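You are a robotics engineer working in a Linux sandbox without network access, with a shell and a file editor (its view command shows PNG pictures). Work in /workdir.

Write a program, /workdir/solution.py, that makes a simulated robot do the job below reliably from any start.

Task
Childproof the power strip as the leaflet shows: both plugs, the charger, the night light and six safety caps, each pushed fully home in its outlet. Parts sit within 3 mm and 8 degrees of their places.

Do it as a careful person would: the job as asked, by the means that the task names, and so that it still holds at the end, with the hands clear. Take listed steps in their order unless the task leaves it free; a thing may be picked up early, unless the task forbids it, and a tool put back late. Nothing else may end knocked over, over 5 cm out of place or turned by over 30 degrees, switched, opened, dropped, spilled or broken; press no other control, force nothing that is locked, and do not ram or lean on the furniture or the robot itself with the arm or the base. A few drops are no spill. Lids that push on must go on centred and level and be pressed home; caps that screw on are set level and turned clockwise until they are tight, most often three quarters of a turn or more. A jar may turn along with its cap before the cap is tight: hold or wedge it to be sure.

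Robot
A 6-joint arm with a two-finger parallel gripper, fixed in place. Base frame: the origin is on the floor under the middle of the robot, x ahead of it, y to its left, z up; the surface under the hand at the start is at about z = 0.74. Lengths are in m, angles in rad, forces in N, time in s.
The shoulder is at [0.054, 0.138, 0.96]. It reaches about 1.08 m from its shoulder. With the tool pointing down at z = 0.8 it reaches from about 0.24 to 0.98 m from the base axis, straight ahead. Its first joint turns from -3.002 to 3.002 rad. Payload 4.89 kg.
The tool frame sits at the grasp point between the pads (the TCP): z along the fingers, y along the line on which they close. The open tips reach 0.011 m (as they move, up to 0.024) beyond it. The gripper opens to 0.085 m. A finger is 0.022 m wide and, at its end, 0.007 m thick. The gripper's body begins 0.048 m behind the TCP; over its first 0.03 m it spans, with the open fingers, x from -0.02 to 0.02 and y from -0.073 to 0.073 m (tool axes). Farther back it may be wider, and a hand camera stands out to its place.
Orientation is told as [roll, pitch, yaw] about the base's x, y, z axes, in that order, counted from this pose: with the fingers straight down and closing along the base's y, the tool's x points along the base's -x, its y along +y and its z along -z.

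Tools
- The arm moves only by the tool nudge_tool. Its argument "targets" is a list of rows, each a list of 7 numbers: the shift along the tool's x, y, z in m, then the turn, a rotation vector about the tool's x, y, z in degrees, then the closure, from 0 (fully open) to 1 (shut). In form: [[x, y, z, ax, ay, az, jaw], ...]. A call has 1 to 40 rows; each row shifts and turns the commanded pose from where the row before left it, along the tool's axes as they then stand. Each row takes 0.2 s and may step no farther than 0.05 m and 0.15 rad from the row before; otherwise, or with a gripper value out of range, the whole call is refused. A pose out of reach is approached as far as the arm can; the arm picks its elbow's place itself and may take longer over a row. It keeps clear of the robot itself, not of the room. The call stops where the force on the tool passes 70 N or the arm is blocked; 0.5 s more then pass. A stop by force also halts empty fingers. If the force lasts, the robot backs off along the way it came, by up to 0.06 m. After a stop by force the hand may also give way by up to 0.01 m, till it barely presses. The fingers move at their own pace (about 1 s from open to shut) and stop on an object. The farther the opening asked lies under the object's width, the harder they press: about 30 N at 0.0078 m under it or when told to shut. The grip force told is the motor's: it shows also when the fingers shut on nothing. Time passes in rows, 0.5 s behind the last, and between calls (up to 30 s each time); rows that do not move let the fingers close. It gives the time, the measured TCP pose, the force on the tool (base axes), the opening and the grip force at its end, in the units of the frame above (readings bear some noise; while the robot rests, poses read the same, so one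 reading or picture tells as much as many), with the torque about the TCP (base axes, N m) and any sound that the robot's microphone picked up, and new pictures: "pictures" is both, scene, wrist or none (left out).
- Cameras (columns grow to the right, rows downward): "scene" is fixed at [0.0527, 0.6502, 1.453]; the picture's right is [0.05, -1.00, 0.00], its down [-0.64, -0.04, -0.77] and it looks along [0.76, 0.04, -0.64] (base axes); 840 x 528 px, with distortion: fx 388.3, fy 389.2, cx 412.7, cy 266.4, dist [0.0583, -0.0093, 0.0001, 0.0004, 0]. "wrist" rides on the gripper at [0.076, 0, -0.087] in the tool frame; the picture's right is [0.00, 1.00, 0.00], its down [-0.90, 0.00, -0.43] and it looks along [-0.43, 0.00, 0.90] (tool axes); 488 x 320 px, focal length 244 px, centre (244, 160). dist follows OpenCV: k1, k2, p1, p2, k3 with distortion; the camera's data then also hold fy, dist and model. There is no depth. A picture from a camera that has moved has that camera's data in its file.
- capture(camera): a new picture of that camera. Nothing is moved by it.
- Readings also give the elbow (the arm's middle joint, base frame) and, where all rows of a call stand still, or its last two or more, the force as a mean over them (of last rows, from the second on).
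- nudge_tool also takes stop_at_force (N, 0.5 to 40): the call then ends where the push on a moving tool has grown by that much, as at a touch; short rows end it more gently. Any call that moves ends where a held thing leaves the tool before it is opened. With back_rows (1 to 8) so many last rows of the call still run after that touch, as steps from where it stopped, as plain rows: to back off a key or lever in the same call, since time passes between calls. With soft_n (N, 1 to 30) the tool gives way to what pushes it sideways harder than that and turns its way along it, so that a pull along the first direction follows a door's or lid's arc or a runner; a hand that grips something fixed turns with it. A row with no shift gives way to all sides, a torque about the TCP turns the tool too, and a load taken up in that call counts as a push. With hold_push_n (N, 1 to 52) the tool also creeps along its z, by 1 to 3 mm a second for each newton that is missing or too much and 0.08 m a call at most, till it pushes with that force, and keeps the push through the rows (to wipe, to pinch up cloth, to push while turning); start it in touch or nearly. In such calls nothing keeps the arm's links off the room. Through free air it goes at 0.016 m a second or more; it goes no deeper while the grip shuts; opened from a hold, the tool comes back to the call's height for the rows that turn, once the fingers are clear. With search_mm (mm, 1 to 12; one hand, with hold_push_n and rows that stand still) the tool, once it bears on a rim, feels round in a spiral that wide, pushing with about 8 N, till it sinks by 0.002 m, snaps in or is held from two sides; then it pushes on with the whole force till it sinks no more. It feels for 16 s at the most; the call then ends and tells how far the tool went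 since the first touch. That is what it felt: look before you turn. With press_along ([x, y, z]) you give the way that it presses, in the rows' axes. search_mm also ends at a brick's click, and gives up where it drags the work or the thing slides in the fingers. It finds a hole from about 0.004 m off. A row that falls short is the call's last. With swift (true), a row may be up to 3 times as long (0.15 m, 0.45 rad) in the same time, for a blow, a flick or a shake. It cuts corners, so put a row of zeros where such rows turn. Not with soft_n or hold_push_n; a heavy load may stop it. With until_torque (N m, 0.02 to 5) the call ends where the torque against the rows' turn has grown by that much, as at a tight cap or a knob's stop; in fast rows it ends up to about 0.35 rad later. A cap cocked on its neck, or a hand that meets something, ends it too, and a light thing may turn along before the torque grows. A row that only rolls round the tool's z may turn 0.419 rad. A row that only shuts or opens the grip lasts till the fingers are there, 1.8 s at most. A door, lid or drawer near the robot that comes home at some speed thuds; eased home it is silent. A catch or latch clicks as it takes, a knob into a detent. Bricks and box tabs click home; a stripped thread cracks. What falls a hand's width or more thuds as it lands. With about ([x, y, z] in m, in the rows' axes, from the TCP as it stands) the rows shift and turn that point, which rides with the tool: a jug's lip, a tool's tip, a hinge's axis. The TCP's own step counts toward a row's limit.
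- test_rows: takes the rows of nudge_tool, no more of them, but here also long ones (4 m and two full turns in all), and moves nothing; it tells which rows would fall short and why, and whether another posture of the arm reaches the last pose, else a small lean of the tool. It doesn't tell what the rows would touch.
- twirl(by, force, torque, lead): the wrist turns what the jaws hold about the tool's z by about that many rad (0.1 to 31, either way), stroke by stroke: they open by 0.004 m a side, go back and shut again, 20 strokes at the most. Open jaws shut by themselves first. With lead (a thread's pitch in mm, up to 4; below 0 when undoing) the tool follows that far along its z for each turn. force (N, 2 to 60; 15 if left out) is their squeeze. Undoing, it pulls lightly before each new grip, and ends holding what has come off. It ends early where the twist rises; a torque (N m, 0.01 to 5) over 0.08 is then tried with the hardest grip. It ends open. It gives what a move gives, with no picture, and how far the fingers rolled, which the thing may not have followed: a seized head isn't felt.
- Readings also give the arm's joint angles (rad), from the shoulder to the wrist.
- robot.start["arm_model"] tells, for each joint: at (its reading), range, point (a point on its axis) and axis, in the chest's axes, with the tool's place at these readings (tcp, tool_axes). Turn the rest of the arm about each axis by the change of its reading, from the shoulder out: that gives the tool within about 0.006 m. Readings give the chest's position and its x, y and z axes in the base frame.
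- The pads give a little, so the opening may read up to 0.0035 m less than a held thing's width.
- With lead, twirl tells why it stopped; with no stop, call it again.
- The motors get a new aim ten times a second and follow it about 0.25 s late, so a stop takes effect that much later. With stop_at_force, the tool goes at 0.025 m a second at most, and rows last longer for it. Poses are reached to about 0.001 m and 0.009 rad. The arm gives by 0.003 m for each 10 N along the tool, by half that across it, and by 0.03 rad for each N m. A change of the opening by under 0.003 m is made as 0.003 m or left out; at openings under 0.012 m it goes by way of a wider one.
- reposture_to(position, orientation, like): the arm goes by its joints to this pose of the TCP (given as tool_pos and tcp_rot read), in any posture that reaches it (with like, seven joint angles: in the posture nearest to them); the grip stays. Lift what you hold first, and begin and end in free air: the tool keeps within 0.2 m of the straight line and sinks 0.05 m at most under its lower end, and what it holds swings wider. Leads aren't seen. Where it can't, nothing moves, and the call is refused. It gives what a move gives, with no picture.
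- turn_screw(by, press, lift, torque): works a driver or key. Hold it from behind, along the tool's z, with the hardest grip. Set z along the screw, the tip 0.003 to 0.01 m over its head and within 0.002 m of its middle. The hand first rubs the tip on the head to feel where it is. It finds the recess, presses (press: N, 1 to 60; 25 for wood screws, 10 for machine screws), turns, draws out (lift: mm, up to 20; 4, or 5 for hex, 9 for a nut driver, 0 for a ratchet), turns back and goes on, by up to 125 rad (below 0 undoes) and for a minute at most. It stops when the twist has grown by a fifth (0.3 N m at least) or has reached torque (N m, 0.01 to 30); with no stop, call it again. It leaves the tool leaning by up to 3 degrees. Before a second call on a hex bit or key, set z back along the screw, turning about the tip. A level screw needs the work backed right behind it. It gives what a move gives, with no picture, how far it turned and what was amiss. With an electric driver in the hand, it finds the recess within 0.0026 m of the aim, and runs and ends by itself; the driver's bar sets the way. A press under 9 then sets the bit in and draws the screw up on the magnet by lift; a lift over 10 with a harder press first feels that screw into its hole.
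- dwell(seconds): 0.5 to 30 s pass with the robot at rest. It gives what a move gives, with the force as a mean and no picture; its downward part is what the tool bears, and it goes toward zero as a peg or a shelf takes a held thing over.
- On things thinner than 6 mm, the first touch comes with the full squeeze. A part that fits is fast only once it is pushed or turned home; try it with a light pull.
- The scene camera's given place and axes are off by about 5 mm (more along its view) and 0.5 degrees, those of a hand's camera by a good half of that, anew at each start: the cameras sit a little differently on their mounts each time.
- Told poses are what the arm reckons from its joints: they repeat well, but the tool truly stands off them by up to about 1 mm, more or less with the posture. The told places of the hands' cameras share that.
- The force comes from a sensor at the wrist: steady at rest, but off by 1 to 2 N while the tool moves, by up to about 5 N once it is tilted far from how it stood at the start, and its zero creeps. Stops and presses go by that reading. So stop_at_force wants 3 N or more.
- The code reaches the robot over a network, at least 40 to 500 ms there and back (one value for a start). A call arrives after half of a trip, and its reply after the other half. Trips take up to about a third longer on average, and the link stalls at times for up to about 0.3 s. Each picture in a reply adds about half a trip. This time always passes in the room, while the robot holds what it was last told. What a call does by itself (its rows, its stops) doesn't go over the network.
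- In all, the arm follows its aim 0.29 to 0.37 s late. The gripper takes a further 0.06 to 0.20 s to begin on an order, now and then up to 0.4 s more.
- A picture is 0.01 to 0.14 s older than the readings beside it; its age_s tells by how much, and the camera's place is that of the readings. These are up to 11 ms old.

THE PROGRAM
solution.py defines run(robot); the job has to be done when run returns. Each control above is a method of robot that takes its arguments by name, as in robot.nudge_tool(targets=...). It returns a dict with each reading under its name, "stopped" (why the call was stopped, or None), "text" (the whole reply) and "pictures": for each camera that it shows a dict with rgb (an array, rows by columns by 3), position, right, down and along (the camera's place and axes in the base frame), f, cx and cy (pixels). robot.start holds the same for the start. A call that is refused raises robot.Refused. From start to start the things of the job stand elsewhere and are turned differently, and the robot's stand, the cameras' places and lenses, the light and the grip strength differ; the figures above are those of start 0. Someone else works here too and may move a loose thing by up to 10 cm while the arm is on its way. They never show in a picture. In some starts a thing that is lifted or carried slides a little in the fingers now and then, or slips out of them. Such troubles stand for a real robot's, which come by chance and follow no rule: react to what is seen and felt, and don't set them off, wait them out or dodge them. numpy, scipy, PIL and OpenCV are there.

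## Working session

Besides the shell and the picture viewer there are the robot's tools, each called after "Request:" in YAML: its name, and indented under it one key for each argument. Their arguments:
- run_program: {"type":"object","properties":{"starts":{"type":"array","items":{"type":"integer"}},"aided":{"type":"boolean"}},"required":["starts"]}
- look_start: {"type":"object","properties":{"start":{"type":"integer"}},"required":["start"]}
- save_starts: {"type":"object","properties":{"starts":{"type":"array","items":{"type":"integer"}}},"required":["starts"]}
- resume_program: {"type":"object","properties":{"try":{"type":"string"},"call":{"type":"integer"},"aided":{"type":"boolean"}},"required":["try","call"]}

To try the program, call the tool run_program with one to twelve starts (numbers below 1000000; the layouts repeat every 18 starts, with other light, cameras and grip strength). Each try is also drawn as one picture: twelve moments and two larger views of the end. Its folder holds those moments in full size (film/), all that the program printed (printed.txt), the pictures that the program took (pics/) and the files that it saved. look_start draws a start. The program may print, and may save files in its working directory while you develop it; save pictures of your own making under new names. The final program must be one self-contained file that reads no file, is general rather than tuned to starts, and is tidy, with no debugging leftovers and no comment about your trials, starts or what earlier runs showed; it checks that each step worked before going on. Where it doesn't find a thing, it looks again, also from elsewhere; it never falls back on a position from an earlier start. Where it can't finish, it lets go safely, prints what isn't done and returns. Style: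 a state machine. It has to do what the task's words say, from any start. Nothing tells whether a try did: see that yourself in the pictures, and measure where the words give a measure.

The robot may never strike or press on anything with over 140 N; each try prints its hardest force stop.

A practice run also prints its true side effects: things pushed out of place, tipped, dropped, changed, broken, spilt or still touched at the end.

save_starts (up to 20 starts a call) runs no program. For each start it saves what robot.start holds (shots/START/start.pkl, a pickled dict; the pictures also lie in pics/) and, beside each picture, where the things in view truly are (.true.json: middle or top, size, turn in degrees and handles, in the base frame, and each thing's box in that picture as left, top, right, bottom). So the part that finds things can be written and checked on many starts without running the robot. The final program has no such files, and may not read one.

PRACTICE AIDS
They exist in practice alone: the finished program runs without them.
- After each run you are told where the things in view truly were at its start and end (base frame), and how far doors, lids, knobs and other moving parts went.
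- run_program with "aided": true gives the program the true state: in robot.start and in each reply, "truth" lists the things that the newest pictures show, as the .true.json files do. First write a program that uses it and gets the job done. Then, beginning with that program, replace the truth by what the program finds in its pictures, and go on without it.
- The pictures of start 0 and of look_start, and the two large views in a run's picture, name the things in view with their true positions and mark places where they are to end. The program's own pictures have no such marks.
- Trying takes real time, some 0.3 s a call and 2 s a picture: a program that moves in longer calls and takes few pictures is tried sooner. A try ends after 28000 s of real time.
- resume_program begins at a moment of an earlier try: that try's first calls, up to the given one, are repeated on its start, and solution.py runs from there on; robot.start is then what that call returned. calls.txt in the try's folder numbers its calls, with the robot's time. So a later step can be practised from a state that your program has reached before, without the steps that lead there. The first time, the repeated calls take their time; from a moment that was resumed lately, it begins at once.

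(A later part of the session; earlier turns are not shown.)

```bash
cd /workdir && cat src/a_geometry.py src/b_kin.py src/c_shapes.py
```

```text
"""Childproof a power strip as its leaflet shows.

The program is a state machine (class Job).  It finds the strip, calibrates the hand camera on the outlets
and then takes the parts in the leaflet's order: look, plan a grip, pick, turn upright, insert, press home,
check.  Lengths are in metres; a pose is a 4 x 4 matrix in the base frame.
"""
import enum
import functools
import itertools
from dataclasses import dataclass, field

import cv2
import numpy as np
from scipy.optimize import least_squares
from scipy.spatial.transform import Rotation

MM = 0.001
DEG = np.pi / 180
X, Y, Z = np.eye(3)
TOOL_DOWN = np.diag([-1.0, 1.0, -1.0])


# ---------------------------------------------------------------------------------------------- geometry

def unit(v):
    return v / np.maximum(np.linalg.norm(v, axis=-1, keepdims=True), 1e-12)


def turn(rotvec):
    return cv2.Rodrigues(np.asarray(rotvec, float))[0]


def rotvec(R):
    return Rotation.from_matrix(R[..., :3, :3]).as_rotvec()


def pose(R=np.eye(3), p=(0, 0, 0)):
    T = np.eye(4)
    T[:3, :3], T[:3, 3] = R, p
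    return T


def inverse(T):
    return pose(T[:3, :3].T, -T[:3, :3].T @ T[:3, 3])


def apply(T, points):
    return np.asarray(points) @ T[:3, :3].T + T[:3, 3]


def shifted(T, by):
    return pose(T[:3, :3], T[:3, 3] + by)


def turned(T, vector, about=None):
    """T turned by a rotation vector in base axes about a point (its own origin by default)."""
    about = T[:3, 3] if about is None else np.asarray(about)
    R = turn(vector)
    return pose(R @ T[:3, :3], about + R @ (T[:3, 3] - about))


def apart(A, B):
    """Distance and angle between two poses."""
    cosine = (np.sum(A[:3, :3] * B[:3, :3]) - 1) / 2
    return np.linalg.norm(A[:3, 3] - B[:3, 3]), np.arccos(np.clip(cosine, -1, 1))


def between(A, B, step=0.04, angle=0.13):
    """Poses along the straight way from A (left out) to B."""
    d, a = apart(A, B)
    n = max(1, int(np.ceil(max(d / step, a / angle))))
    w = rotvec(B[:3, :3] @ A[:3, :3].T)
    return [pose(turn(w * s) @ A[:3, :3], A[:3, 3] + s * (B[:3, 3] - A[:3, 3])) for s in np.arange(1, n + 1) / n]


def heading(angle):
    return np.array([np.cos(angle), np.sin(angle), 0.0])


def bearing(v):
    return np.arctan2(v[1], v[0])


def wrap(angle):
    return (angle + np.pi) % (2 * np.pi) - np.pi


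def tool_axes(yaw, pitch=0.0, roll=0.0):
    return turn(Z * yaw) @ turn(Y * pitch) @ turn(X * roll) @ TOOL_DOWN


# -------------------------------------------------------------------------------------------- kinematics

class Kinematics:
    """Closed form for the six-joint arm with its elbow up, from the robot's own arm model."""

    def __init__(self, start):
        model = start["arm_model"]
        joints = [0, 1, 3, 4, 5, 6]
        self.low, self.high = np.array(model["range"])[joints].T
        base, shoulder, elbow, wrist, bend, flange = np.array(model["point"])[joints]
        side = np.array(model["axis"][1])
        self.origin = np.array(start["chest position"]) + base
        self.upper = np.linalg.norm(np.cross(elbow - shoulder, side))
        self.fore = np.linalg.norm(np.cross(wrist - elbow, side))
        self.offset = (bend - base) @ side
        self.link = abs((flange - bend) @ np.array(model["axis"][5]))
        self.hand = (np.array(model["tcp"]) - bend) @ np.array(model["axis"][6])

    def frames(self, q):
        """For joint angles (n x 6): the arm plane's normal, elbow, wrist, the link's direction and the tool poses."""
        q = np.atleast_2d(q)
        c, s = np.cos(q[..., None]), np.sin(q[..., None])
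        out, side = c[:, 0] * X + s[:, 0] * Y, c[:, 0] * Y - s[:, 0] * X
        a = (q[:, 1] + q[:, 2])[:, None]
        b = a - q[:, 3:4]
        elbow = self.origin + self.upper * (s[:, 1] * out + c[:, 1] * Z)
        wrist = elbow + self.fore * (np.sin(a) * out + np.cos(a) * Z)
        link = np.cos(b) * out - np.sin(b) * Z
        z = c[:, 4] * side - s[:, 4] * (np.cos(b) * Z + np.sin(b) * out)
        x = -c[:, 5] * link - s[:, 5] * np.cross(z, link)
        T = np.tile(np.eye(4), (len(q), 1, 1))
        T[:, :3, 0], T[:, :3, 1], T[:, :3, 2] = x, np.cross(z, x), z
        T[:, :3, 3] = wrist + self.offset * side + self.link * link + self.hand * z
        return side, elbow, wrist, link, T

    def solve(self, T):
        """Joint angles for tool poses (n x 4 x 4), and the room left to the limits (below 0: out of reach)."""
        T = np.asarray(T).reshape(-1, 4, 4)
        x, z = T[:, :3, 0], T[:, :3, 2]
        w = T[:, :3, 3] - self.hand * z - self.origin
        radius = np.maximum(np.hypot(w[:, 0], w[:, 1]), self.offset + 1e-6)
        q0 = np.arctan2(w[:, 1], w[:, 0]) - np.arcsin(self.offset / radius)
        out = np.cos(q0)[:, None] * X + np.sin(q0)[:, None] * Y
        side = np.cross(Z, out)
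        q4 = np.arccos(np.clip(np.sum(z * side, 1), -1, 1))
        b = np.arctan2(-np.sum(z * out, 1), -z[:, 2])
        link = np.cos(b)[:, None] * out - np.sin(b)[:, None] * Z
        q5 = np.arctan2(-np.sum(x * np.cross(z, link), 1), -np.sum(x * link, 1))
        wrist = w - self.link * link
        r, h = np.sum(wrist * out, 1), wrist[:, 2]
        span = np.hypot(r, h)
        q2 = np.arccos(np.clip((span ** 2 - self.upper ** 2 - self.fore ** 2) / (2 * self.upper * self.fore), -1, 1))
        q1 = np.arctan2(r, h) - np.arctan2(self.fore * np.sin(q2), self.upper + self.fore * np.cos(q2))
        q = np.stack([q0, q1, q2, q1 + q2 - b, q4, q5], 1)
        room = np.minimum(q - self.low, self.high - q).min(1) - 0.03
        room = np.minimum(room, np.minimum(q4, np.pi - q4) - 0.35)
        room = np.minimum(room, 5 * np.minimum(self.upper + self.fore - 0.006 - span, span - 0.25))
        return q, room


# ------------------------------------------------------------------------------------------------ shapes

CORNERS = np.array(list(itertools.product((-1.0, 1.0), repeat=3)))
ROUNDING = unit(np.array([[1.0, 0, 0], [0, 1, 0], [0, 0, 1], [1, 1, 0], [1, 0, 1], [0, 1, 1]]))


class Piece:
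    """A box with rounded edges, given in mm."""

    def __init__(self, centre, size, radius=0.0, colour=None, sharp=True):
        self.centre, self.half, self.radius = np.array(centre) * MM, np.array(size) * MM / 2, radius * MM
        self.colour, self.sharp = colour, sharp
        self.core = self.centre + CORNERS * (self.half - self.radius)
        skin = self.core[:, None] + CORNERS[:, None] * ROUNDING * self.radius
        self.skin = skin.reshape(-1, 3) if radius else self.core

    def distance(self, points):
        d = np.abs(points - self.centre) - (self.half - self.radius)
        return np.linalg.norm(np.maximum(d, 0), axis=-1) + np.minimum(d.max(-1), 0) - self.radius

    def blocks(self, eye, points):
        """Which of the points the piece hides from the eye."""
        half = self.half - 0.3 * self.radius
        ray = np.where(np.abs(points - eye) < 1e-9, 1e-9, points - eye)
        a, b = (self.centre - half - eye) / ray, (self.centre + half - eye) / ray
        enter, leave = np.minimum(a, b).max(1), np.maximum(a, b).min(1)
        return (enter < leave) & (enter < 0.999) & (leave > 0)


BLADE = 16.0


def blades(colour):
    return [Piece((x, 0, -BLADE / 2), (1.5, 6.4, BLADE), 0, colour, sharp=colour == "white") for x in (-6.35, 6.35)]


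def plug_pieces(colour):
    return [Piece((0, 0, 14), (26, 18, 28), 3, colour), Piece((0, 0, 32.5), (8, 8, 15), 3.5, colour, sharp=False)] + blades("brass")


SHAPES = {
    "cap": [Piece((0, 0, 1.3), (34, 30, 2.6), 1, "white"), Piece((0, 0, 7.5), (22, 12, 13), 2, "white")] + blades("white"),
    "charger": [Piece((0, 0, 17), (34, 28, 34), 3, "black")] + blades("brass"),
    "night light": [Piece((0, 0, 30), (38, 36, 32), 9, "yellow"), Piece((0, 0, 7), (40, 36, 14), 4, "white")] + blades("brass"),
    "teal plug": plug_pieces("teal"),
    "pink plug": plug_pieces("pink"),
}


def tip_depth(width):
    """How far the finger tips reach beyond the TCP at this opening."""
    return np.sqrt(0.0575 ** 2 - (width / 2 - 0.0055) ** 2) - 0.0332


def lowest_tip(tool, width):
    """The middle of the finger tips' lowest edge."""
    return apply(tool, [np.clip(-tool[2, 0] * 0.15, -0.0105, 0.0105), 0, tip_depth(width)])


def finger_pieces(width):
    """Pads, their ribs and the knuckles, in the tool frame."""
    tip, y = tip_depth(width) / MM, width / MM / 2
    return [Piece(centre, size) for s in (-1, 1) for centre, size in (
        ((0, s * (y + 3.8), tip - 19), (22, 7.6, 38)),
        ((0, s * (y + 11), tip - 31), (15, 8, 24)),
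        ((0, s * (y + 7.5), tip - 46), (39, 13, 13)),
        ((0, s * (y + 17), tip - 51), (28, 30, 15)),
        ((0, s * (y + 8), tip - 68), (40, 50, 32)))]


@functools.lru_cache(maxsize=64)
def hand_balls(width):
    """Balls (centres in the tool frame, radii with a margin) that enclose the hand."""
    balls = []
    for number, piece in enumerate(finger_pieces(width)):
        step, margin = (0.006, 0.001) if number % 5 in (0, 2) else (0.017, 0.002)
        axes = [np.linspace(-h, h, int(np.ceil(2 * h / step)) + 1) for h in piece.half]
        grid = np.array(list(itertools.product(*axes)))
        edge = np.sum(np.abs(grid) > piece.half - 1e-9, 1) >= 2
        balls += [(*p, margin) for p in piece.centre + grid[edge]]
    balls += [(0, y, z, 0.025) for y in (-0.052, -0.02, 0.02, 0.052) for z in (-0.07, -0.092)]
    balls += [(0, 0, z, 0.047) for z in (-0.115, -0.145, -0.175, -0.205)]
    balls += [(0.082, 0, -0.102, 0.026), (0.055, 0, -0.12, 0.015)]
    balls += [(-0.043, y, -0.108, 0.026) for y in (-0.02, 0.02)]
    balls = np.array(balls)
    return balls[:, :3], balls[:, 3]


def corded(kind):
    return kind.endswith("plug")


def corners_of(kind):
    return np.vstack([piece.skin for piece in SHAPES[kind]])


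def top_of(kind):
    """The height of the surface that the fingers press on, over the face that meets the outlet."""
    return max(piece.centre[2] + piece.half[2] for piece in SHAPES[kind] if piece.sharp)


@functools.lru_cache(maxsize=None)
def rests_of(kind):
    """The ways a part can lie on a level top: its pose over the origin, and the rise needed to tip it out of that.

    A part looks the same after half a turn about its z axis, so only one of each such pair is given.
    """
    pieces, points = SHAPES[kind], corners_of(kind)
    mass = np.average([p.centre for p in pieces], 0, [p.half.prod() for p in pieces])
    rests = {}
    for axis in (X, Y):
        turns = [turn(axis * a * DEG) for a in range(360)]
        height = np.array([-((points - mass) @ R[2]).min() for R in turns])
        for a, R in enumerate(turns):
            rise = min(height[(a + s * np.arange(1, 16)) % 360].max() for s in (-1, 1)) - height[a]
            if height[a] <= height[np.arange(a - 4, a + 5) % 360].min() and rise > 0.0001 and R[2, 0] + R[2, 1] > -0.01:
                T = pose(R, -R @ mass + Z * height[a])
                rests.setdefault(tuple(np.round(R[2], 2) + 0.0), (T, rise))
    return list(rests.values())
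```

```bash
cd /workdir && cat src/k_job.py
```

```text
# ----------------------------------------------------------------------------------------------- the job

TABLE_HEIGHT = 0.74
OVERVIEW = [(0, -0.04), (-0.3, -0.17), (-0.33, 0.12), (0, 0.1), (0.33, 0.1), (0.3, -0.17), (0, -0.2)]
OUTSKIRTS = [(-0.5, -0.3), (-0.5, 0.15), (-0.15, 0.15), (0.15, 0.15), (0.5, 0.1), (0.5, -0.3), (0, -0.35)]
MOST_SETBACKS = 4
State = enum.Enum("State", "FIND_STRIP SURVEY CALIBRATE CHOOSE SEARCH LOCATE PLAN PICK PUT_DOWN CARRY INSERT PRESS "
                           "RECOVER INSPECT PARK DONE")


class Job:
    """Each state is a method of the same name, which gives the next state or raises Trouble."""

    def __init__(self, robot):
        self.arm, self.kinematics = Arm(robot), Kinematics(robot.start)
        self.first_scene = View(robot.start["pictures"]["scene"], Mount())
        self.world = self.outlet = self.part = self.plan_in_hand = self.hold = self.picked_at = None
        self.setbacks = {outlet: 0 for outlet in [None, *OUTLETS]}
        self.views, self.calibrated = [], False
        self.searches = self.stagings = self.inspections = 0

    def run(self):
        state = State.FIND_STRIP
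        for _ in range(1500):
            try:
                state = getattr(self, state.name.lower())()
            except Trouble as trouble:
                print(f"{state.name.lower()}: {trouble}")
                self.setbacks[self.outlet] += 1
                state = State.DONE if state is State.PARK else State.PARK if self.setbacks[None] > MOST_SETBACKS else State.RECOVER
            if state is State.DONE:
                break
        missing = [f"{kind} in the {row} row, outlet {column + 1}" for (row, column), kind in LEAFLET
                   if self.world is None or (row, column) not in self.world.home]
        print("Not done: " + "; ".join(missing) if missing else "All ten outlets are filled as the leaflet shows.")

    # ------------------------------------------------------------------------------- moving and looking

    @property
    def kind(self):
        return dict(LEAFLET)[self.outlet]

    def go(self, goals):
        """Go to the first of these tool poses to which there is a way."""
        arm, held = self.arm, self.hold is not None
        space = self.world.space(without=self.part if held else None)
        load = apply(self.hold, corners_of(self.kind)) if held else None
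        for goal in goals[:12]:
            way = space.way(arm.aim, goal, arm.width if held else arm.opening, load)
            if way:
                return arm.travel(way)
        raise Trouble("there is no clear way")

    def set_fingers(self, opening):
        """Set the empty fingers to this opening, where they have the room for it."""
        arm, space = self.arm, self.world.space()
        if abs(opening - arm.opening) < 0.001:
            return
        if min(space.clearance(arm.aim, width)[1][0] for width in (opening, arm.opening)) < 0.012 or arm.aim[2, 3] < self.world.floor + 0.05:
            self.go([space.over(arm.aim, self.world.floor + height) for height in (0.125, 0.16, 0.1, 0.2)])
        arm.set_opening(opening)

    def look(self, target, distance, cost):
        self.set_fingers(Arm.OPEN)
        self.go(self.world.space().viewpoints(target, distance, self.arm.aim, cost))
        return self.arm.picture()

    def look_down(self, spots, distance=0.42):
        """Pictures from high over these spots, given along and across the strip; those out of reach are left out."""
        strip, views = self.world.strip, []

        def cost(sight, axes):
            return 5 * (1 + sight[:, 2]) + 0.8 * np.linalg.norm(unit(axes[:, :, 1] * [1, 1, 0]) + strip[:3, 0], axis=1)

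        for u, v in spots:
            try:
                views.append(self.look(apply(strip, [u, v, -STRIP_HEIGHT]), distance, cost))
            except Trouble:
                if self.arm.stopped:
                    raise
        return views

    def look_closely(self, target, earlier=()):
        """A picture from near by, from a side that the earlier ones weren't taken from."""
        def cost(sight, axes):
            alike = [np.clip(55 * DEG - np.arccos(np.clip(sight @ unit(target - view.eye), -1, 1)), 0, 2) for view in earlier]
            return 3 * np.abs(sight[:, 2] + 0.85) + 2.5 * np.sum(alike, 0)

        view = self.look(target, 0.185, cost)
        self.world.read_colours(view)
        return view

    def fingertip_poses(self, point, opening, yaws):
        """Tool poses that bring the finger tips to this point from above, the best first."""
        space, poses = self.world.space(), []
        for yaw, pitch in itertools.product(yaws, range(-40, 41, 5)):
            T = pose(tool_axes(yaw, pitch * DEG))
            poses.append(shifted(T, point - lowest_tip(T, opening)))
        poses = np.array(poses)
        room, gap = np.min([space.clearance(pose(p=Z * rise) @ poses, opening) for rise in (0.003, 0.02)], 0)
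        travel = np.abs(self.kinematics.solve(poses)[0] - self.kinematics.solve(self.arm.aim)[0]).max(1)
        cost = 3 * np.arccos(np.clip(-poses[:, 2, 2], -1, 1)) + 0.1 * travel + 4 * np.clip(0.1 - room, 0, 1)
        return [poses[i] for i in np.argsort(cost) if room[i] > 0.01 and gap[i] > 0.0005]

    def touch(self, point, opening, yaws=np.arange(24) * 15 * DEG):
        """Set the finger tips down on what should lie at this point; gives how much higher it lies."""
        self.set_fingers(opening)
        self.go([shifted(T, Z * 0.012) for T in self.fingertip_poses(point, opening, yaws)])
        self.arm.settle()
        if not self.arm.feel_down(0.018, 4):
            raise Trouble("the finger tips met nothing")
        return self.height_under_tips() - point[2]

    def height_under_tips(self):
        self.arm.push_down(5, 5)
        return lowest_tip(self.arm.tool, self.arm.width)[2]

    def holding(self):
        return self.hold is not None and self.arm.width > self.plan_in_hand.grip.width - 0.006

    def let_go(self):
        """Open a little and draw the fingers back."""
        arm = self.arm
        arm.set_opening(min(max(arm.width + SPARE, self.plan_in_hand.grip.opening), Arm.OPEN))
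        self.hold = None
        arm.travel(between(arm.aim, backed(arm.aim), 0.01))

    def seated(self, outlet, kind, view):
        """Whether the picture shows this kind of part upright in the outlet."""
        seat = self.world.seat(outlet)
        if find_outlet(view, self.world.strip, OUTLETS[outlet], 0.003)[1] > 0.75:
            return False
        tops = apply(seat, [[x, y, top_of(kind) - 0.002] for x in (-0.008, 0.008) for y in (-0.003, 0.003)])
        return sample(view.colour(SHAPES[kind][0].colour), view.project(tops)[None], 0.0).mean() > 0.4

    # ------------------------------------------------------------------------------------ getting ready

    def find_strip(self):
        top = TABLE_HEIGHT + STRIP_HEIGHT
        strip = find_strip(self.first_scene if self.setbacks[None] == 0 else self.arm.scene(), top)
        high = Space(self.kinematics, TABLE_HEIGHT, [(Piece((0, 0, 0), (4000, 4000, 600)), pose(p=Z * TABLE_HEIGHT))])
        for angle in np.array([0, 35, 70, -35, -70]) * DEG:
            if strip is None:
                way = high.way(self.arm.aim, pose(tool_axes(angle + np.pi, 0), 0.62 * heading(angle) + Z * (top + 0.36)), Arm.OPEN)
                if way:
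                    self.arm.travel(way)
                    strip = find_strip(self.arm.picture(), top)
        if strip is None:
            raise Trouble("the power strip isn't to be seen")
        self.world = World(self.kinematics, strip)
        return State.SURVEY

    def survey(self):
        world, mount = self.world, self.arm.mount
        self.views = self.look_down(OVERVIEW)
        found = (find_strip(view, world.strip[2, 3], world.strip[:3, 3], 0.3) for view in self.views)
        strip, misfit = next((strip for strip in found if strip is not None), None), np.inf
        if strip is not None:
            strip, misfit = calibrate(self.views, strip, mount, world.strip[2, 3], 0.01)
        if misfit > 1.5:
            self.world = None
            raise Trouble("the hand camera doesn't show the outlets where they should be")
        world.strip = strip
        balance_white(self.views, strip, mount)
        for view in self.views:
            view.refresh()
        world.map_table(self.views)
        world.spot_parts(self.views)
        return State.CALIBRATE

    def calibrate(self):
        """Feel how high the strip's top lies, and fit the camera's mount to near pictures from all round."""
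        world, views = self.world, list(self.views)
        for angle in np.arange(4) * np.pi / 2 + bearing(world.strip[:3, 0]):
            def cost(sight, axes, angle=angle):
                return np.linalg.norm(axes[:, :, 1] - heading(angle), axis=1) + 3 * np.abs(sight[:, 2] + 0.9)

            views.append(self.look(world.strip[:3, 3], 0.2, cost))
        point = apply(world.strip, [-0.028, 0, 0])
        top = point[2] + self.touch(point, 0.0)
        self.arm.shift(Z * 0.02)
        world.strip, misfit = calibrate(views, world.strip, self.arm.mount, top, 0.0001)
        if misfit > 1.5 or abs(top - point[2]) > 0.006:
            raise Trouble("touch and pictures don't agree on the strip")
        self.calibrated = True
        return State.CHOOSE

    # ------------------------------------------------------------------------------- one part after another

    def choose(self):
        world = self.world
        outlet = next((o for o, _ in LEAFLET if o not in world.home and self.setbacks[o] <= MOST_SETBACKS), None)
        if outlet != self.outlet:
            self.outlet, self.searches, self.stagings = outlet, 0, 0
        if outlet is None:
            return State.INSPECT
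        parts = [part for part in world.loose if part.kind == self.kind]
        if not parts or min(part.setbacks for part in parts) > 2 + self.searches:
            return State.SEARCH
        seat = world.seat(outlet)[:3, 3]
        self.part = min(parts, key=lambda p: 0.3 * p.setbacks + 2 * max(0.8 - p.share, 0) + np.linalg.norm(p.place - seat))
        return State.LOCATE

    def search(self):
        self.searches += 1
        self.world.spot_parts(self.look_down(OVERVIEW if self.searches % 2 else OUTSKIRTS))
        if self.searches > 2 and not any(part.kind == self.kind for part in self.world.loose):
            self.setbacks[self.outlet] += 2
            raise Trouble(f"no {self.kind} is to be seen")
        return State.CHOOSE

    def locate(self):
        world, part, views = self.world, self.part, []
        part.pose = None
        views.append(self.look_closely(part.place))
        for least in (0.6, 0.5, 0.4):
            views.append(self.look_closely(part.place, views))
            world.spot_parts(views, part.place)
            if part not in world.loose:
                return State.CHOOSE
            levels = {float(world.support(part.place, reach)) for reach in (-0.015, 0.015)}
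            T, share = recognise(views, part.kind, part.place, levels)
            if share > least:
                part.pose, part.place = T, apply(T, SHAPES[part.kind][0].centre)
                return State.PLAN
        raise Trouble(f"can't make out how the {part.kind} lies")

    def plan(self):
        self.plan_in_hand = Planner(self.world, self.part, self.outlet, self.arm.aim).choose()
        if self.plan_in_hand is None or self.stagings > 8:
            raise Trouble(f"no grip is found on the {self.kind}")
        return State.PICK

    def pick(self):
        arm, part, grip = self.arm, self.part, self.plan_in_hand.grip
        self.set_fingers(grip.opening)
        self.go([backed(part.pose @ grip.tool)])
        view = arm.picture()
        self.world.read_colours(view)
        T, share = refine([view], SHAPES[part.kind], part.pose, part.pose, level_prior(0.004, 0.1))
        across = np.linalg.norm(np.cross(apply(T, SHAPES[part.kind][0].centre) - part.place, unit(part.place - view.eye)))
        if (share < 0.3 or across > 0.003 or apart(T, part.pose)[1] > 7 * DEG) and part.setbacks % 2 == 0:
            raise Trouble(f"the {part.kind} isn't where it was")
        arm.follow(between(arm.aim, part.pose @ grip.tool, 0.005), stop_at_force=8)
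        if arm.stopped:
            raise Trouble(f"the fingers met something on the way to the {part.kind}")
        arm.settle()
        arm.set_opening(max(grip.width - 0.011, 0.0))
        self.picked_at = arm.aim
        self.hold = squared(inverse(arm.tool) @ part.pose, grip, part.kind) if grip.square else inverse(grip.tool)
        if not grip.width - 0.0045 < arm.width < (grip.width + 0.003 if grip.square else grip.opening - 0.003):
            trouble = Trouble(f"the fingers shut to {arm.width / MM:.0f} mm, which isn't the {part.kind}'s width")
            self.let_go()
            raise trouble
        return State.CARRY if self.plan_in_hand.final else State.PUT_DOWN

    def set_down(self, tool):
        """Lower the held part on to the table, which it should meet with the tool at this pose."""
        arm = self.arm
        self.go([shifted(tool, Z * 0.012)])
        if arm.feel_down(0.0135, 4):
            arm.push_down(1.5, 3)
        self.part.pose, self.part.place = None, apply(arm.tool @ self.hold, SHAPES[self.kind][0].centre)

    def put_down(self):
        part, plan = self.part, self.plan_in_hand
        self.stagings += 1
        self.set_down(plan.goal @ inverse(self.hold))
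        part.tried += (plan.goal[:3, 3],)
        self.let_go()
        return State.LOCATE

    def carry(self):
        self.go([shifted(self.plan_in_hand.goal, Z * HOVER) @ inverse(self.hold)])
        if not self.holding():
            raise Trouble(f"the {self.kind} has left the fingers")
        return State.INSERT

    def insert(self):
        arm, seat = self.arm, self.plan_in_hand.goal
        arm.follow(between(arm.aim, shifted(seat, Z * (BLADE + 2.5) * MM) @ inverse(self.hold), 0.006), stop_at_force=6)
        arm.settle()
        arm.heard = ""
        arm.push_down(9, 3, search_mm=4)
        if (arm.tool @ self.hold)[2, 3] - seat[2, 3] > 0.008 or not self.holding():
            raise Trouble(f"the {self.kind}'s blades don't find the slots")
        arm.push_down(22, 6)
        arm.push_down(2, 5)
        self.part.pose, self.part.place = seat, apply(seat, SHAPES[self.kind][0].centre)
        self.let_go()
        return State.PRESS

    def press(self):
        """Press the part home with the finger tips; on a plug they stand either side of the cord."""
        arm, world, seat = self.arm, self.world, self.world.seat(self.outlet)
        point = apply(seat, Z * top_of(self.kind))
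        if corded(self.kind):
            proud = self.touch(point, 0.013, bearing(seat[:3, 1]) + np.array([0, np.pi]))
        else:
            proud = self.touch(point, 0.0)
        for force in (38, 50):
            if proud < 0.009:
                arm.push_down(force, 6)
                proud = self.height_under_tips() - point[2]
            if proud < 0.0012 or "snap" in arm.heard:
                break
        arm.shift(Z * 0.02)
        if not (abs(proud) < 0.0012 or "snap" in arm.heard and abs(proud) < 0.005):
            raise Trouble(f"the {self.kind} stands {proud / MM:.1f} mm proud")
        world.loose = [part for part in world.loose if part is not self.part]
        world.home[self.outlet], self.part = self.kind, None
        return State.CHOOSE

    def recover(self):
        """Put back what the hand still holds, get clear and go on with a fresh look."""
        arm = self.arm
        if self.world is None:
            return State.FIND_STRIP
        if self.part is not None:
            self.part.setbacks += 1
        if self.holding():
            tool, self.picked_at = self.picked_at, None
            if tool is not None:
                self.set_down(tool)
            else:
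                arm.feel_down(0.15, 4)
            self.let_go()
        self.hold = None
        if not self.calibrated:
            return State.SURVEY
        return State.CHOOSE

    def inspect(self):
        """Look at every outlet; a part that doesn't show in its place is felt for, and put in again if need be."""
        world = self.world
        self.inspections += 1
        if self.inspections > 2:
            return State.PARK
        views = self.look_down([(-0.06, 0), (0.06, 0)], 0.25)
        for outlet, kind in world.home.items():
            if not any(self.seated(outlet, kind, view) for view in views):
                del world.home[outlet]
                self.outlet, self.arm.heard = outlet, ""
                return State.PRESS
        return State.PARK

    def park(self):
        arm = self.arm
        if self.world is not None:
            self.set_fingers(Arm.OPEN)
            front = apply(self.world.strip, [0, -0.25, 0.22])
            self.go([pose(tool_axes(yaw), front) for yaw in bearing(-arm.aim[:3, 0]) + np.arange(8) * np.pi / 4])
        return State.DONE


def run(robot):
    Job(robot).run()
```

```bash
cd /workdir && cat src/i_grips.py src/g_space.py
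```

```text
# ------------------------------------------------------------------------------------------------- grips

BACK_OFF = 0.03  # the hand comes to a grip, and leaves it, this far along its fingers
SPARE = 0.014  # the jaws come this much wider than the part
CORD = 0.52  # a plug goes this far from its device without pulling at it
BEND = 55 * DEG  # a cord that is bent farther than this turns its plug once it is let go
TIGHT = 0.0003  # the least gap between the hand and the things round it
HOVER = 0.03  # a part is carried to this height over its seat


@dataclass
class Grip:
    """The tool's pose in the part's frame, the width held, the opening to come with and what the hold is worth."""
    tool: np.ndarray
    width: float
    opening: float
    merit: float
    square: bool = True


@dataclass
class Plan:
    """A grip and where it takes the part: into its seat, or to a place on the table that allows a better grip."""
    grip: Grip
    goal: np.ndarray
    final: bool


def backed(tool, distance=BACK_OFF):
    return tool @ pose(p=-Z * distance)


@functools.lru_cache(maxsize=None)
def holds_of(kind, axis, angle):
    """With the jaws closing along this axis of the part and the fingers at this angle to its z axis:
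    the tool's axes, and for each good place of the finger tips that place, the width held and the merit."""
    y = np.eye(3)[axis]
    z = turn(y * angle * DEG) @ -Z
    R = np.array([np.cross(y, z), y, z]).T
    grid = plane_grid(pose(R[:, [0, 2, 1]], SHAPES[kind][0].centre), (-0.05, 0.05), (-0.05, 0.05), MM)
    half = np.zeros(grid.shape[:2], np.float32)
    for piece in SHAPES[kind]:
        outside = np.clip(piece.distance(grid + y * piece.centre[axis]) + piece.radius, 0, 1)
        reach = abs(piece.centre[axis]) + piece.half[axis] - piece.radius + np.sqrt(np.clip(piece.radius ** 2 - outside ** 2, 0, 1))
        half = np.maximum(half, np.float32(np.where(outside <= piece.radius, reach, 0)))
    pad = {"anchor": (11, 30), "borderType": cv2.BORDER_CONSTANT}
    held = cv2.dilate(half, np.ones((31, 23), np.uint8), **pad)
    passed = cv2.dilate(half, np.ones((103, 27), np.uint8), anchor=(13, 100))
    holds = []
    for level in {abs(piece.centre[axis]) + piece.half[axis] for piece in SHAPES[kind] if piece.sharp}:
        touched = np.float32(half > level - 0.0013)
        area, moment = (cv2.boxFilter(image, -1, (23, 31), normalize=False, **pad)
                        for image in (touched, touched * np.float32(grid[..., 1 - axis])))
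        good = (np.abs(held - level) < 0.0003) & (passed < level + 0.0013) & (area > 30) & (level > 0.004)
        depth = (grid[good] - SHAPES[kind][0].centre) @ z
        merit = np.minimum(area[good] / 300, 1) + area[good] / 5000 - 40 * np.abs(moment[good] / area[good]) - 4 * np.abs(depth)
        holds.append(np.c_[grid[good], np.full(good.sum(), 2 * level), merit])
    return R, np.vstack(holds)


def grips_of(kind, floors):
    """The best grips that keep the fingers off these floors: each the downward direction in the part's frame and a depth."""
    grips = []
    for axis, angle in itertools.product((0, 1), range(0, 360, 5)):
        y = np.eye(3)[axis]
        if any(down @ turn(y * angle * DEG) @ -Z < np.cos(71 * DEG) or abs(down @ y) > 0.6 for down, _ in floors):
            continue
        R, holds = holds_of(kind, axis, angle)
        for down, depth in floors:
            lowest = holds[:, :3] @ down + 0.011 * abs(down @ R[:, 0]) + (holds[:, 3] / 2 + 0.012) * abs(down @ y)
            holds = holds[lowest < depth - 0.0025]
        if len(holds):
            *tip, width, merit = holds[holds[:, 4].argmax()]
            tool = pose(R, tip - tip_depth(width) * R[:, 2])
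            grips += [Grip(tool @ pose(turn(Z * flip)), width, width + SPARE, merit) for flip in (0, np.pi)]
    return grips


def floor_under(kind, T):
    down = -T[2, :3]
    return down, (corners_of(kind) @ down).max()


def skewed(kind, T, grips):
    """These grips turned about the vertical: enough to fetch a part which the hand can't meet squarely."""
    middle, result = SHAPES[kind][0].centre, []
    for grip, angle in itertools.product(grips, (-60, -45, -30, -15, 15, 30, 45, 60)):
        tool = turned(grip.tool, T[2, :3] * angle * DEG, middle)
        opening = 2 * np.abs((corners_of(kind) - middle) @ tool[:3, 1]).max() + 0.01
        result.append(Grip(tool, grip.width, min(opening, Arm.OPEN), grip.merit - 0.6 - abs(angle) / 40, False))
    return result


def squared(hold, grip, kind):
    """The part's pose in the tool frame once the pads have squared and centred it."""
    middle = apply(hold, SHAPES[kind][0].centre)
    hold = turned(hold, np.cross(hold[:3, :3] @ grip.tool[:3, 1], Y), middle)
    return shifted(hold, -Y * middle[1])


class Planner:
    """Chooses how to take a part to its outlet."""

    def __init__(self, world, part, outlet, here):
        self.world, self.part, self.kind, self.space = world, part, part.kind, world.space(without=part)
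        self.seats = [turned(world.seat(outlet), Z * angle) for angle in (0, np.pi)]
        self.here, self.margin = here, 0.0
        devices = world.devices if corded(part.kind) else []
        self.device = min(devices, key=lambda device: np.linalg.norm(device - self.seats[0][:3, 3]), default=None)

    def strain(self, tools, opening, leave):
        """The cost of these tool poses and of the poses that the hand leaves them by; infinite where it can't be."""
        tools = np.asarray(tools)
        away = tools @ pose(p=-Z * BACK_OFF) if leave == "back" else pose(p=Z * HOVER) @ tools
        checks = [(tools, opening), (away, opening)] + [(tools, opening - SPARE)] * (leave == "up")
        room, gap = np.min([self.space.clearance(*check) for check in checks], 0)
        cost = 0.4 * (np.arccos(np.clip(-tools[:, 2, 2], -1, 1)) / (45 * DEG)) ** 2
        cost += 60 * np.clip(0.008 - gap, 0, 1) + 4 * np.clip(0.1 - room, 0, 1)
        return np.where((room > 0.005) & (gap > (self.margin if leave == "back" else TIGHT)), cost, np.inf)

    def strains(self, grips, T, leave="back"):
        """The cost of each grip on the part at this pose."""
        cost, openings = np.zeros(len(grips)), np.round([grip.opening for grip in grips], 3)
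        for opening in set(openings):
            cost[openings == opening] = self.strain([T @ g.tool for g, o in zip(grips, openings) if o == opening], opening, leave)
        return cost

    def travel(self, A, B):
        return 0.04 * np.abs(self.space.kinematics.solve(A)[0] - self.space.kinematics.solve(B)[0]).max(1)

    def finals(self, T):
        """Grips that can set the part into its outlet after it lay as at T: cost, grip and seat, the best first."""
        grips = [grip for rise in (0.0, 0.011) for grip in grips_of(self.kind, [floor_under(self.kind, T), (-Z, -rise)])]
        options = [(cost - grip.merit, grip, seat) for seat in self.seats
                   for cost, grip in zip(1.5 * self.strains(grips, seat, "up"), grips) if np.isfinite(cost)]
        return sorted(options, key=lambda option: option[0])

    def direct(self):
        """Plans that go straight to the outlet, with their costs."""
        T, finals = self.part.pose, self.finals(self.part.pose)
        picks = self.strains([grip for _, grip, _ in finals], T)
        return [(cost + pick + self.travel(T @ grip.tool, self.here)[0] + self.travel(T @ grip.tool, seat @ grip.tool)[0],
                 Plan(grip, seat, True)) for (cost, grip, seat), pick in zip(finals, picks) if np.isfinite(pick)]

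    def spots(self):
        """Free places on the table, the nearest first; a plug stays within its cord's reach."""
        world = self.world
        points = world.grid()[::7, ::7][world.room[::7, ::7] > 0.035]
        points = points[self.space.distance(points[:, None] + Z * 0.015, 0.03) > 0.025]
        if self.device is not None:
            points = points[np.linalg.norm(points - self.device, axis=1) < CORD]
        radius = np.linalg.norm((points - world.kinematics.origin)[:, :2], axis=1)
        return points[np.argsort(np.linalg.norm(points - self.part.place, axis=1) + 3 * np.clip(radius - 0.85, 0, 1))][:144]

    def stagings(self, moves, places, finals):
        """For each of these first grips, the best of these places (24 headings at each spot) to take a final grip at."""
        T, found, points = self.part.pose, [], places[:, :3, 3]
        then = np.min([cost + self.strain(places @ grip.tool, grip.opening, "back") for cost, grip, _ in finals]
                      or [np.full(len(places), 2.0)], 0).reshape(-1, 24)
        then = (then + 0.4 * np.isinf([np.roll(then, 1, 1), np.roll(then, -1, 1)]).sum(0)).ravel()
        then += 2 * np.linalg.norm(points - T[:3, 3], axis=1)
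        for tried in self.part.tried:
            then += 1.5 * (np.linalg.norm(points - tried, axis=1) < 0.04)
        if self.device is not None:
            cord = self.device - points
            then += 5 * np.clip(np.arccos(np.sum(unit(cord) * places[:, :3, 2], 1)) - BEND, 0, 3)
            then += 1.2 * (self.space.distance(points[:, None] + np.linspace(0, 0.7, 15)[:, None] * cord[:, None]) < 0.005)
        for pick, grip in moves:
            tools = places @ grip.tool
            cost = pick + then + self.strain(tools, grip.opening, "back") + 3 * self.travel(tools, T @ grip.tool)
            found += [(cost[i], Plan(grip, places[i], False)) for i in np.argsort(cost)[:2] if np.isfinite(cost[i])]
        return found

    def staged(self, square):
        """Plans that first set the part down elsewhere or otherwise, with their costs."""
        T, plans, spots = self.part.pose, [], self.spots()
        rests = [rest @ pose(turn(Z * a)) for rest, rise in rests_of(self.kind) if rise > 0.0005 or self.kind == "cap" and rest[2, 2] > 0.99
                 for a in ((0, np.pi) if abs(rest[2, 2]) < 0.99 else (0,))]
        for rest in rests:
            grips = grips_of(self.kind, [floor_under(self.kind, T), floor_under(self.kind, rest)])
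            if not square:
                grips = skewed(self.kind, T, grips) if rest[2, :3] @ T[2, :3] > 0.98 else []
            picks = self.strains(grips, T) - [grip.merit for grip in grips] + 0.5 * (rest[2, 2] > 0.99)
            moves = [(picks[i], grips[i]) for i in np.argsort(picks)[:4] if np.isfinite(picks[i])]
            finals = {}
            for option in self.finals(rest) if moves else ():
                finals.setdefault(tuple(np.round(option[1].tool[:3, :3], 2).ravel()), option)
            finals = list(finals.values())[:16]
            if not moves or not finals and rest[2, 2] < T[2, 2] + 0.3:
                continue
            for first in range(0, len(spots), 12):
                places = np.array([shifted(turned(rest, Z * yaw * DEG, (0, 0, 0)), spot)
                                   for spot in spots[first:first + 12] for yaw in range(0, 360, 15)])
                found = self.stagings(moves, places, finals)
                plans += found
                if found and self.device is None:
                    break
        return plans

    def workable(self, plan):
        """Whether there are ways to the grip and on to the goal."""
        grip, start = plan.grip, self.part.pose @ plan.grip.tool
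        load = apply(inverse(grip.tool), corners_of(self.kind))
        return bool(self.world.space().way(self.here, backed(start), grip.opening)
                    and self.space.way(start, shifted(plan.goal, Z * HOVER) @ grip.tool, grip.width, load))

    def choose(self):
        """The best workable plan, or a roomier or later one if the part has let the robot down; None if there is none."""
        setbacks = self.part.setbacks
        for self.margin in (0.002 + 0.001 * min(setbacks, 3), TIGHT):
            for make in (self.direct, lambda: self.staged(True), lambda: self.staged(False)):
                plans = [plan for _, plan in sorted(make(), key=lambda option: option[0])]
                workable = list(itertools.islice(filter(self.workable, plans[:12]), setbacks // 2 + 1))
                if workable:
                    return workable[-1]
        return None


# ------------------------------------------------------------------------- free space, ways and viewpoints

CAMERA_PLACE, CAMERA_SIGHT = np.array([0.076, 0, -0.087]), unit(np.array([-0.33, 0, 0.944]))


class Space:
    """The table top and the solids on it, as they bear on the arm."""

    def __init__(self, kinematics, floor, solids):
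        self.kinematics, self.floor = kinematics, floor
        self.solids = [(piece, inverse(T), apply(T, piece.centre), np.linalg.norm(piece.half)) for piece, T in solids]

    def distance(self, points, radii=0.0):
        """For groups of balls (n x m x 3): the least gap of each group to the solids, up to about 3 cm."""
        radii = np.broadcast_to(radii, points.shape[:2])
        middle = points.mean(1)
        size = (np.linalg.norm(points - middle[:, None], axis=2) + radii).max(1)
        gap = np.full(len(points), 0.03)
        for piece, to_piece, *_ in self.solids:
            near = piece.distance(apply(to_piece, middle)) < size + 0.03
            if near.any():
                gap[near] = np.minimum(gap[near], (piece.distance(apply(to_piece, points[near])) - radii[near]).min(1))
        return gap

    def clearance(self, poses, width, load=None):
        """For tool poses: the room left to the arm's limits, and the gap round the arm (and the points of its load)."""
        poses = np.asarray(poses).reshape(-1, 4, 4)
        q, room = self.kinematics.solve(poses)
        gap = np.full(len(poses), -1.0)
        good = room > 0
        if good.any():
            T = poses[good]
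            centres, radii = hand_balls(round(width, 3))
            if load is not None:
                centres, radii = np.vstack([centres, load]), np.r_[radii, np.zeros(len(load))]
            hand = centres @ T[:, :3, :3].transpose(0, 2, 1) + T[:, None, :3, 3]
            pads = centres[:, 2] > -0.04
            side, elbow, wrist, link, _ = self.kinematics.frames(q[good])
            bend = wrist + self.kinematics.offset * side
            arm = np.stack([bend + self.kinematics.link * link, bend + 0.05 * link, bend - 0.02 * link, (bend + wrist) / 2,
                            wrist - 0.02 * side, 0.75 * wrist + 0.25 * elbow, 0.5 * (wrist + elbow)], 1)
            groups = [(hand[:, pads], radii[pads]), (hand[:, ~pads], radii[~pads]), (arm, 0.065)]
            gaps = [self.distance(p, r) for p, r in groups] + [(p[..., 2] - r).min(1) - self.floor for p, r in groups[1:]]
            low = (groups[0][0][..., 2] - groups[0][1]).min(1) - self.floor
            gap[good] = np.min(gaps + [np.where(low > -0.009, 0.03, low)], 0)
        return room, gap

    def passable(self, poses, width, load, margin):
        """Whether the arm can go through these poses; near their ends it may be as tight as it is there."""
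        poses = np.array(poses)
        q, _ = self.kinematics.solve(poses)
        room, gap = self.clearance(poses, width, load)
        if room[1:].min() <= 0 or np.abs(np.diff(q, axis=0)).max() > 0.45:
            return False
        centres = hand_balls(round(width, 3))[0] if load is None else np.vstack([hand_balls(round(width, 3))[0], load])
        gap = np.minimum(gap, (poses[:, 2, :3] @ centres.T + poses[:, 2, 3:]).min(1) - self.floor)
        along = np.r_[0, np.cumsum(np.linalg.norm(np.diff(poses[:, :3, 3], axis=0), axis=1))]
        need = np.minimum(margin, np.minimum(gap[0] + 0.1 * along, gap[-1] + 0.1 * (along[-1] - along)) - 0.002)
        return bool(np.all(gap[1:] >= need[1:]))

    def swing(self, A, B, straight, pace):
        """Poses from A (left out) to B with the joints turning evenly; if straight, the TCP keeps to the line."""
        q = self.kinematics.solve([A, B])[0]
        count = int(max(np.abs(q[1] - q[0]).max() / (0.14 * pace), apart(A, B)[0] / (0.045 * pace))) + 1
        while True:
            s = np.linspace(0, 1, count + 1)[:, None]
            poses = self.kinematics.frames(q[0] + s * (q[1] - q[0]))[-1]
            if straight:
                poses[:, :3, 3] = A[:3, 3] + s * (B[:3, 3] - A[:3, 3])
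            poses[0], poses[-1] = A, B
            steps = np.array([apart(a, b) for a, b in zip(poses, poses[1:])])
            excess = (steps / [0.045 * pace, 0.14 * pace]).max()
            if excess <= 1:
                return list(poses[1:])
            if count > 400:
                return None
            count = int(count * min(excess, 1.5)) + 1

    def over(self, T, height):
        """A pose above T, at least this high, drawn in toward the robot as far as the reach demands."""
        up = shifted(T, Z * max(0.0, height - T[2, 3]))
        inward = -heading(bearing(T[:3, 3] - self.kinematics.origin))
        options = [shifted(up, inward * d) for d in np.arange(0, 0.3, 0.01)]
        return options[int(np.argmax(self.kinematics.solve(options)[1] > 0.01))]

    def way(self, A, B, width, load=None):
        """A clear way for the tool from A to B, as low as will do; None if there is none."""
        pace = 1.0 if load is None else 0.6
        heights = self.floor + np.array([0, 0.08, 0.11, 0.15, 0.2, 0.27, 0.35])
        for margin, height, straight in itertools.product((0.02, 0.008), heights, (True, False)):
            a, b = self.over(A, height), self.over(B, height)
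            middle = self.swing(a, b, straight, pace)
            if middle is None:
                continue
            rise = between(A, a, 0.04 * pace) if apart(A, a)[0] > 0.001 else []
            fall = between(b, B, 0.03 * pace) if apart(B, b)[0] > 0.001 else []
            poses = rise + middle + fall + ([] if fall else [B])
            fine = [A] + [T for pair in zip([A] + poses, poses) for T in between(*pair, 0.012, 0.08)]
            if self.passable(fine, width, load, margin):
                return poses
        return None

    def viewpoints(self, target, distance, here, cost, margin=0.015):
        """Tool poses from which the hand camera sees the target, the best first; cost rates the directions to it."""
        axes = np.array([tool_axes(yaw * DEG, pitch * DEG, roll * DEG) for yaw in range(-180, 180, 15)
                         for pitch in range(-40, 61, 10) for roll in (-30, 0, 30)])
        sight = axes @ CAMERA_SIGHT
        poses = np.tile(np.eye(4), (len(axes), 1, 1))
        poses[:, :3, :3], poses[:, :3, 3] = axes, target - distance * sight - axes @ CAMERA_PLACE
        room, gap = self.clearance(poses, Arm.OPEN)
        rays = target - np.linspace(0.035, distance, 10)[:, None] * sight[:, None]
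        hidden = np.clip(0.015 - self.distance(rays), 0, 0.03) * 100
        travel = np.abs(self.kinematics.solve(poses)[0] - self.kinematics.solve(here)[0]).max(1)
        total = cost(sight, axes) + hidden + 0.15 * travel + 0.3 * np.abs(axes[:, 2, 1]) + 3 * np.clip(0.1 - room, 0, 1)
        usable = (room > 0.02) & (gap > margin) & (poses[:, 2, 3] > self.floor + 0.06)
        return [poses[i] for i in np.argsort(total) if usable[i]]
```

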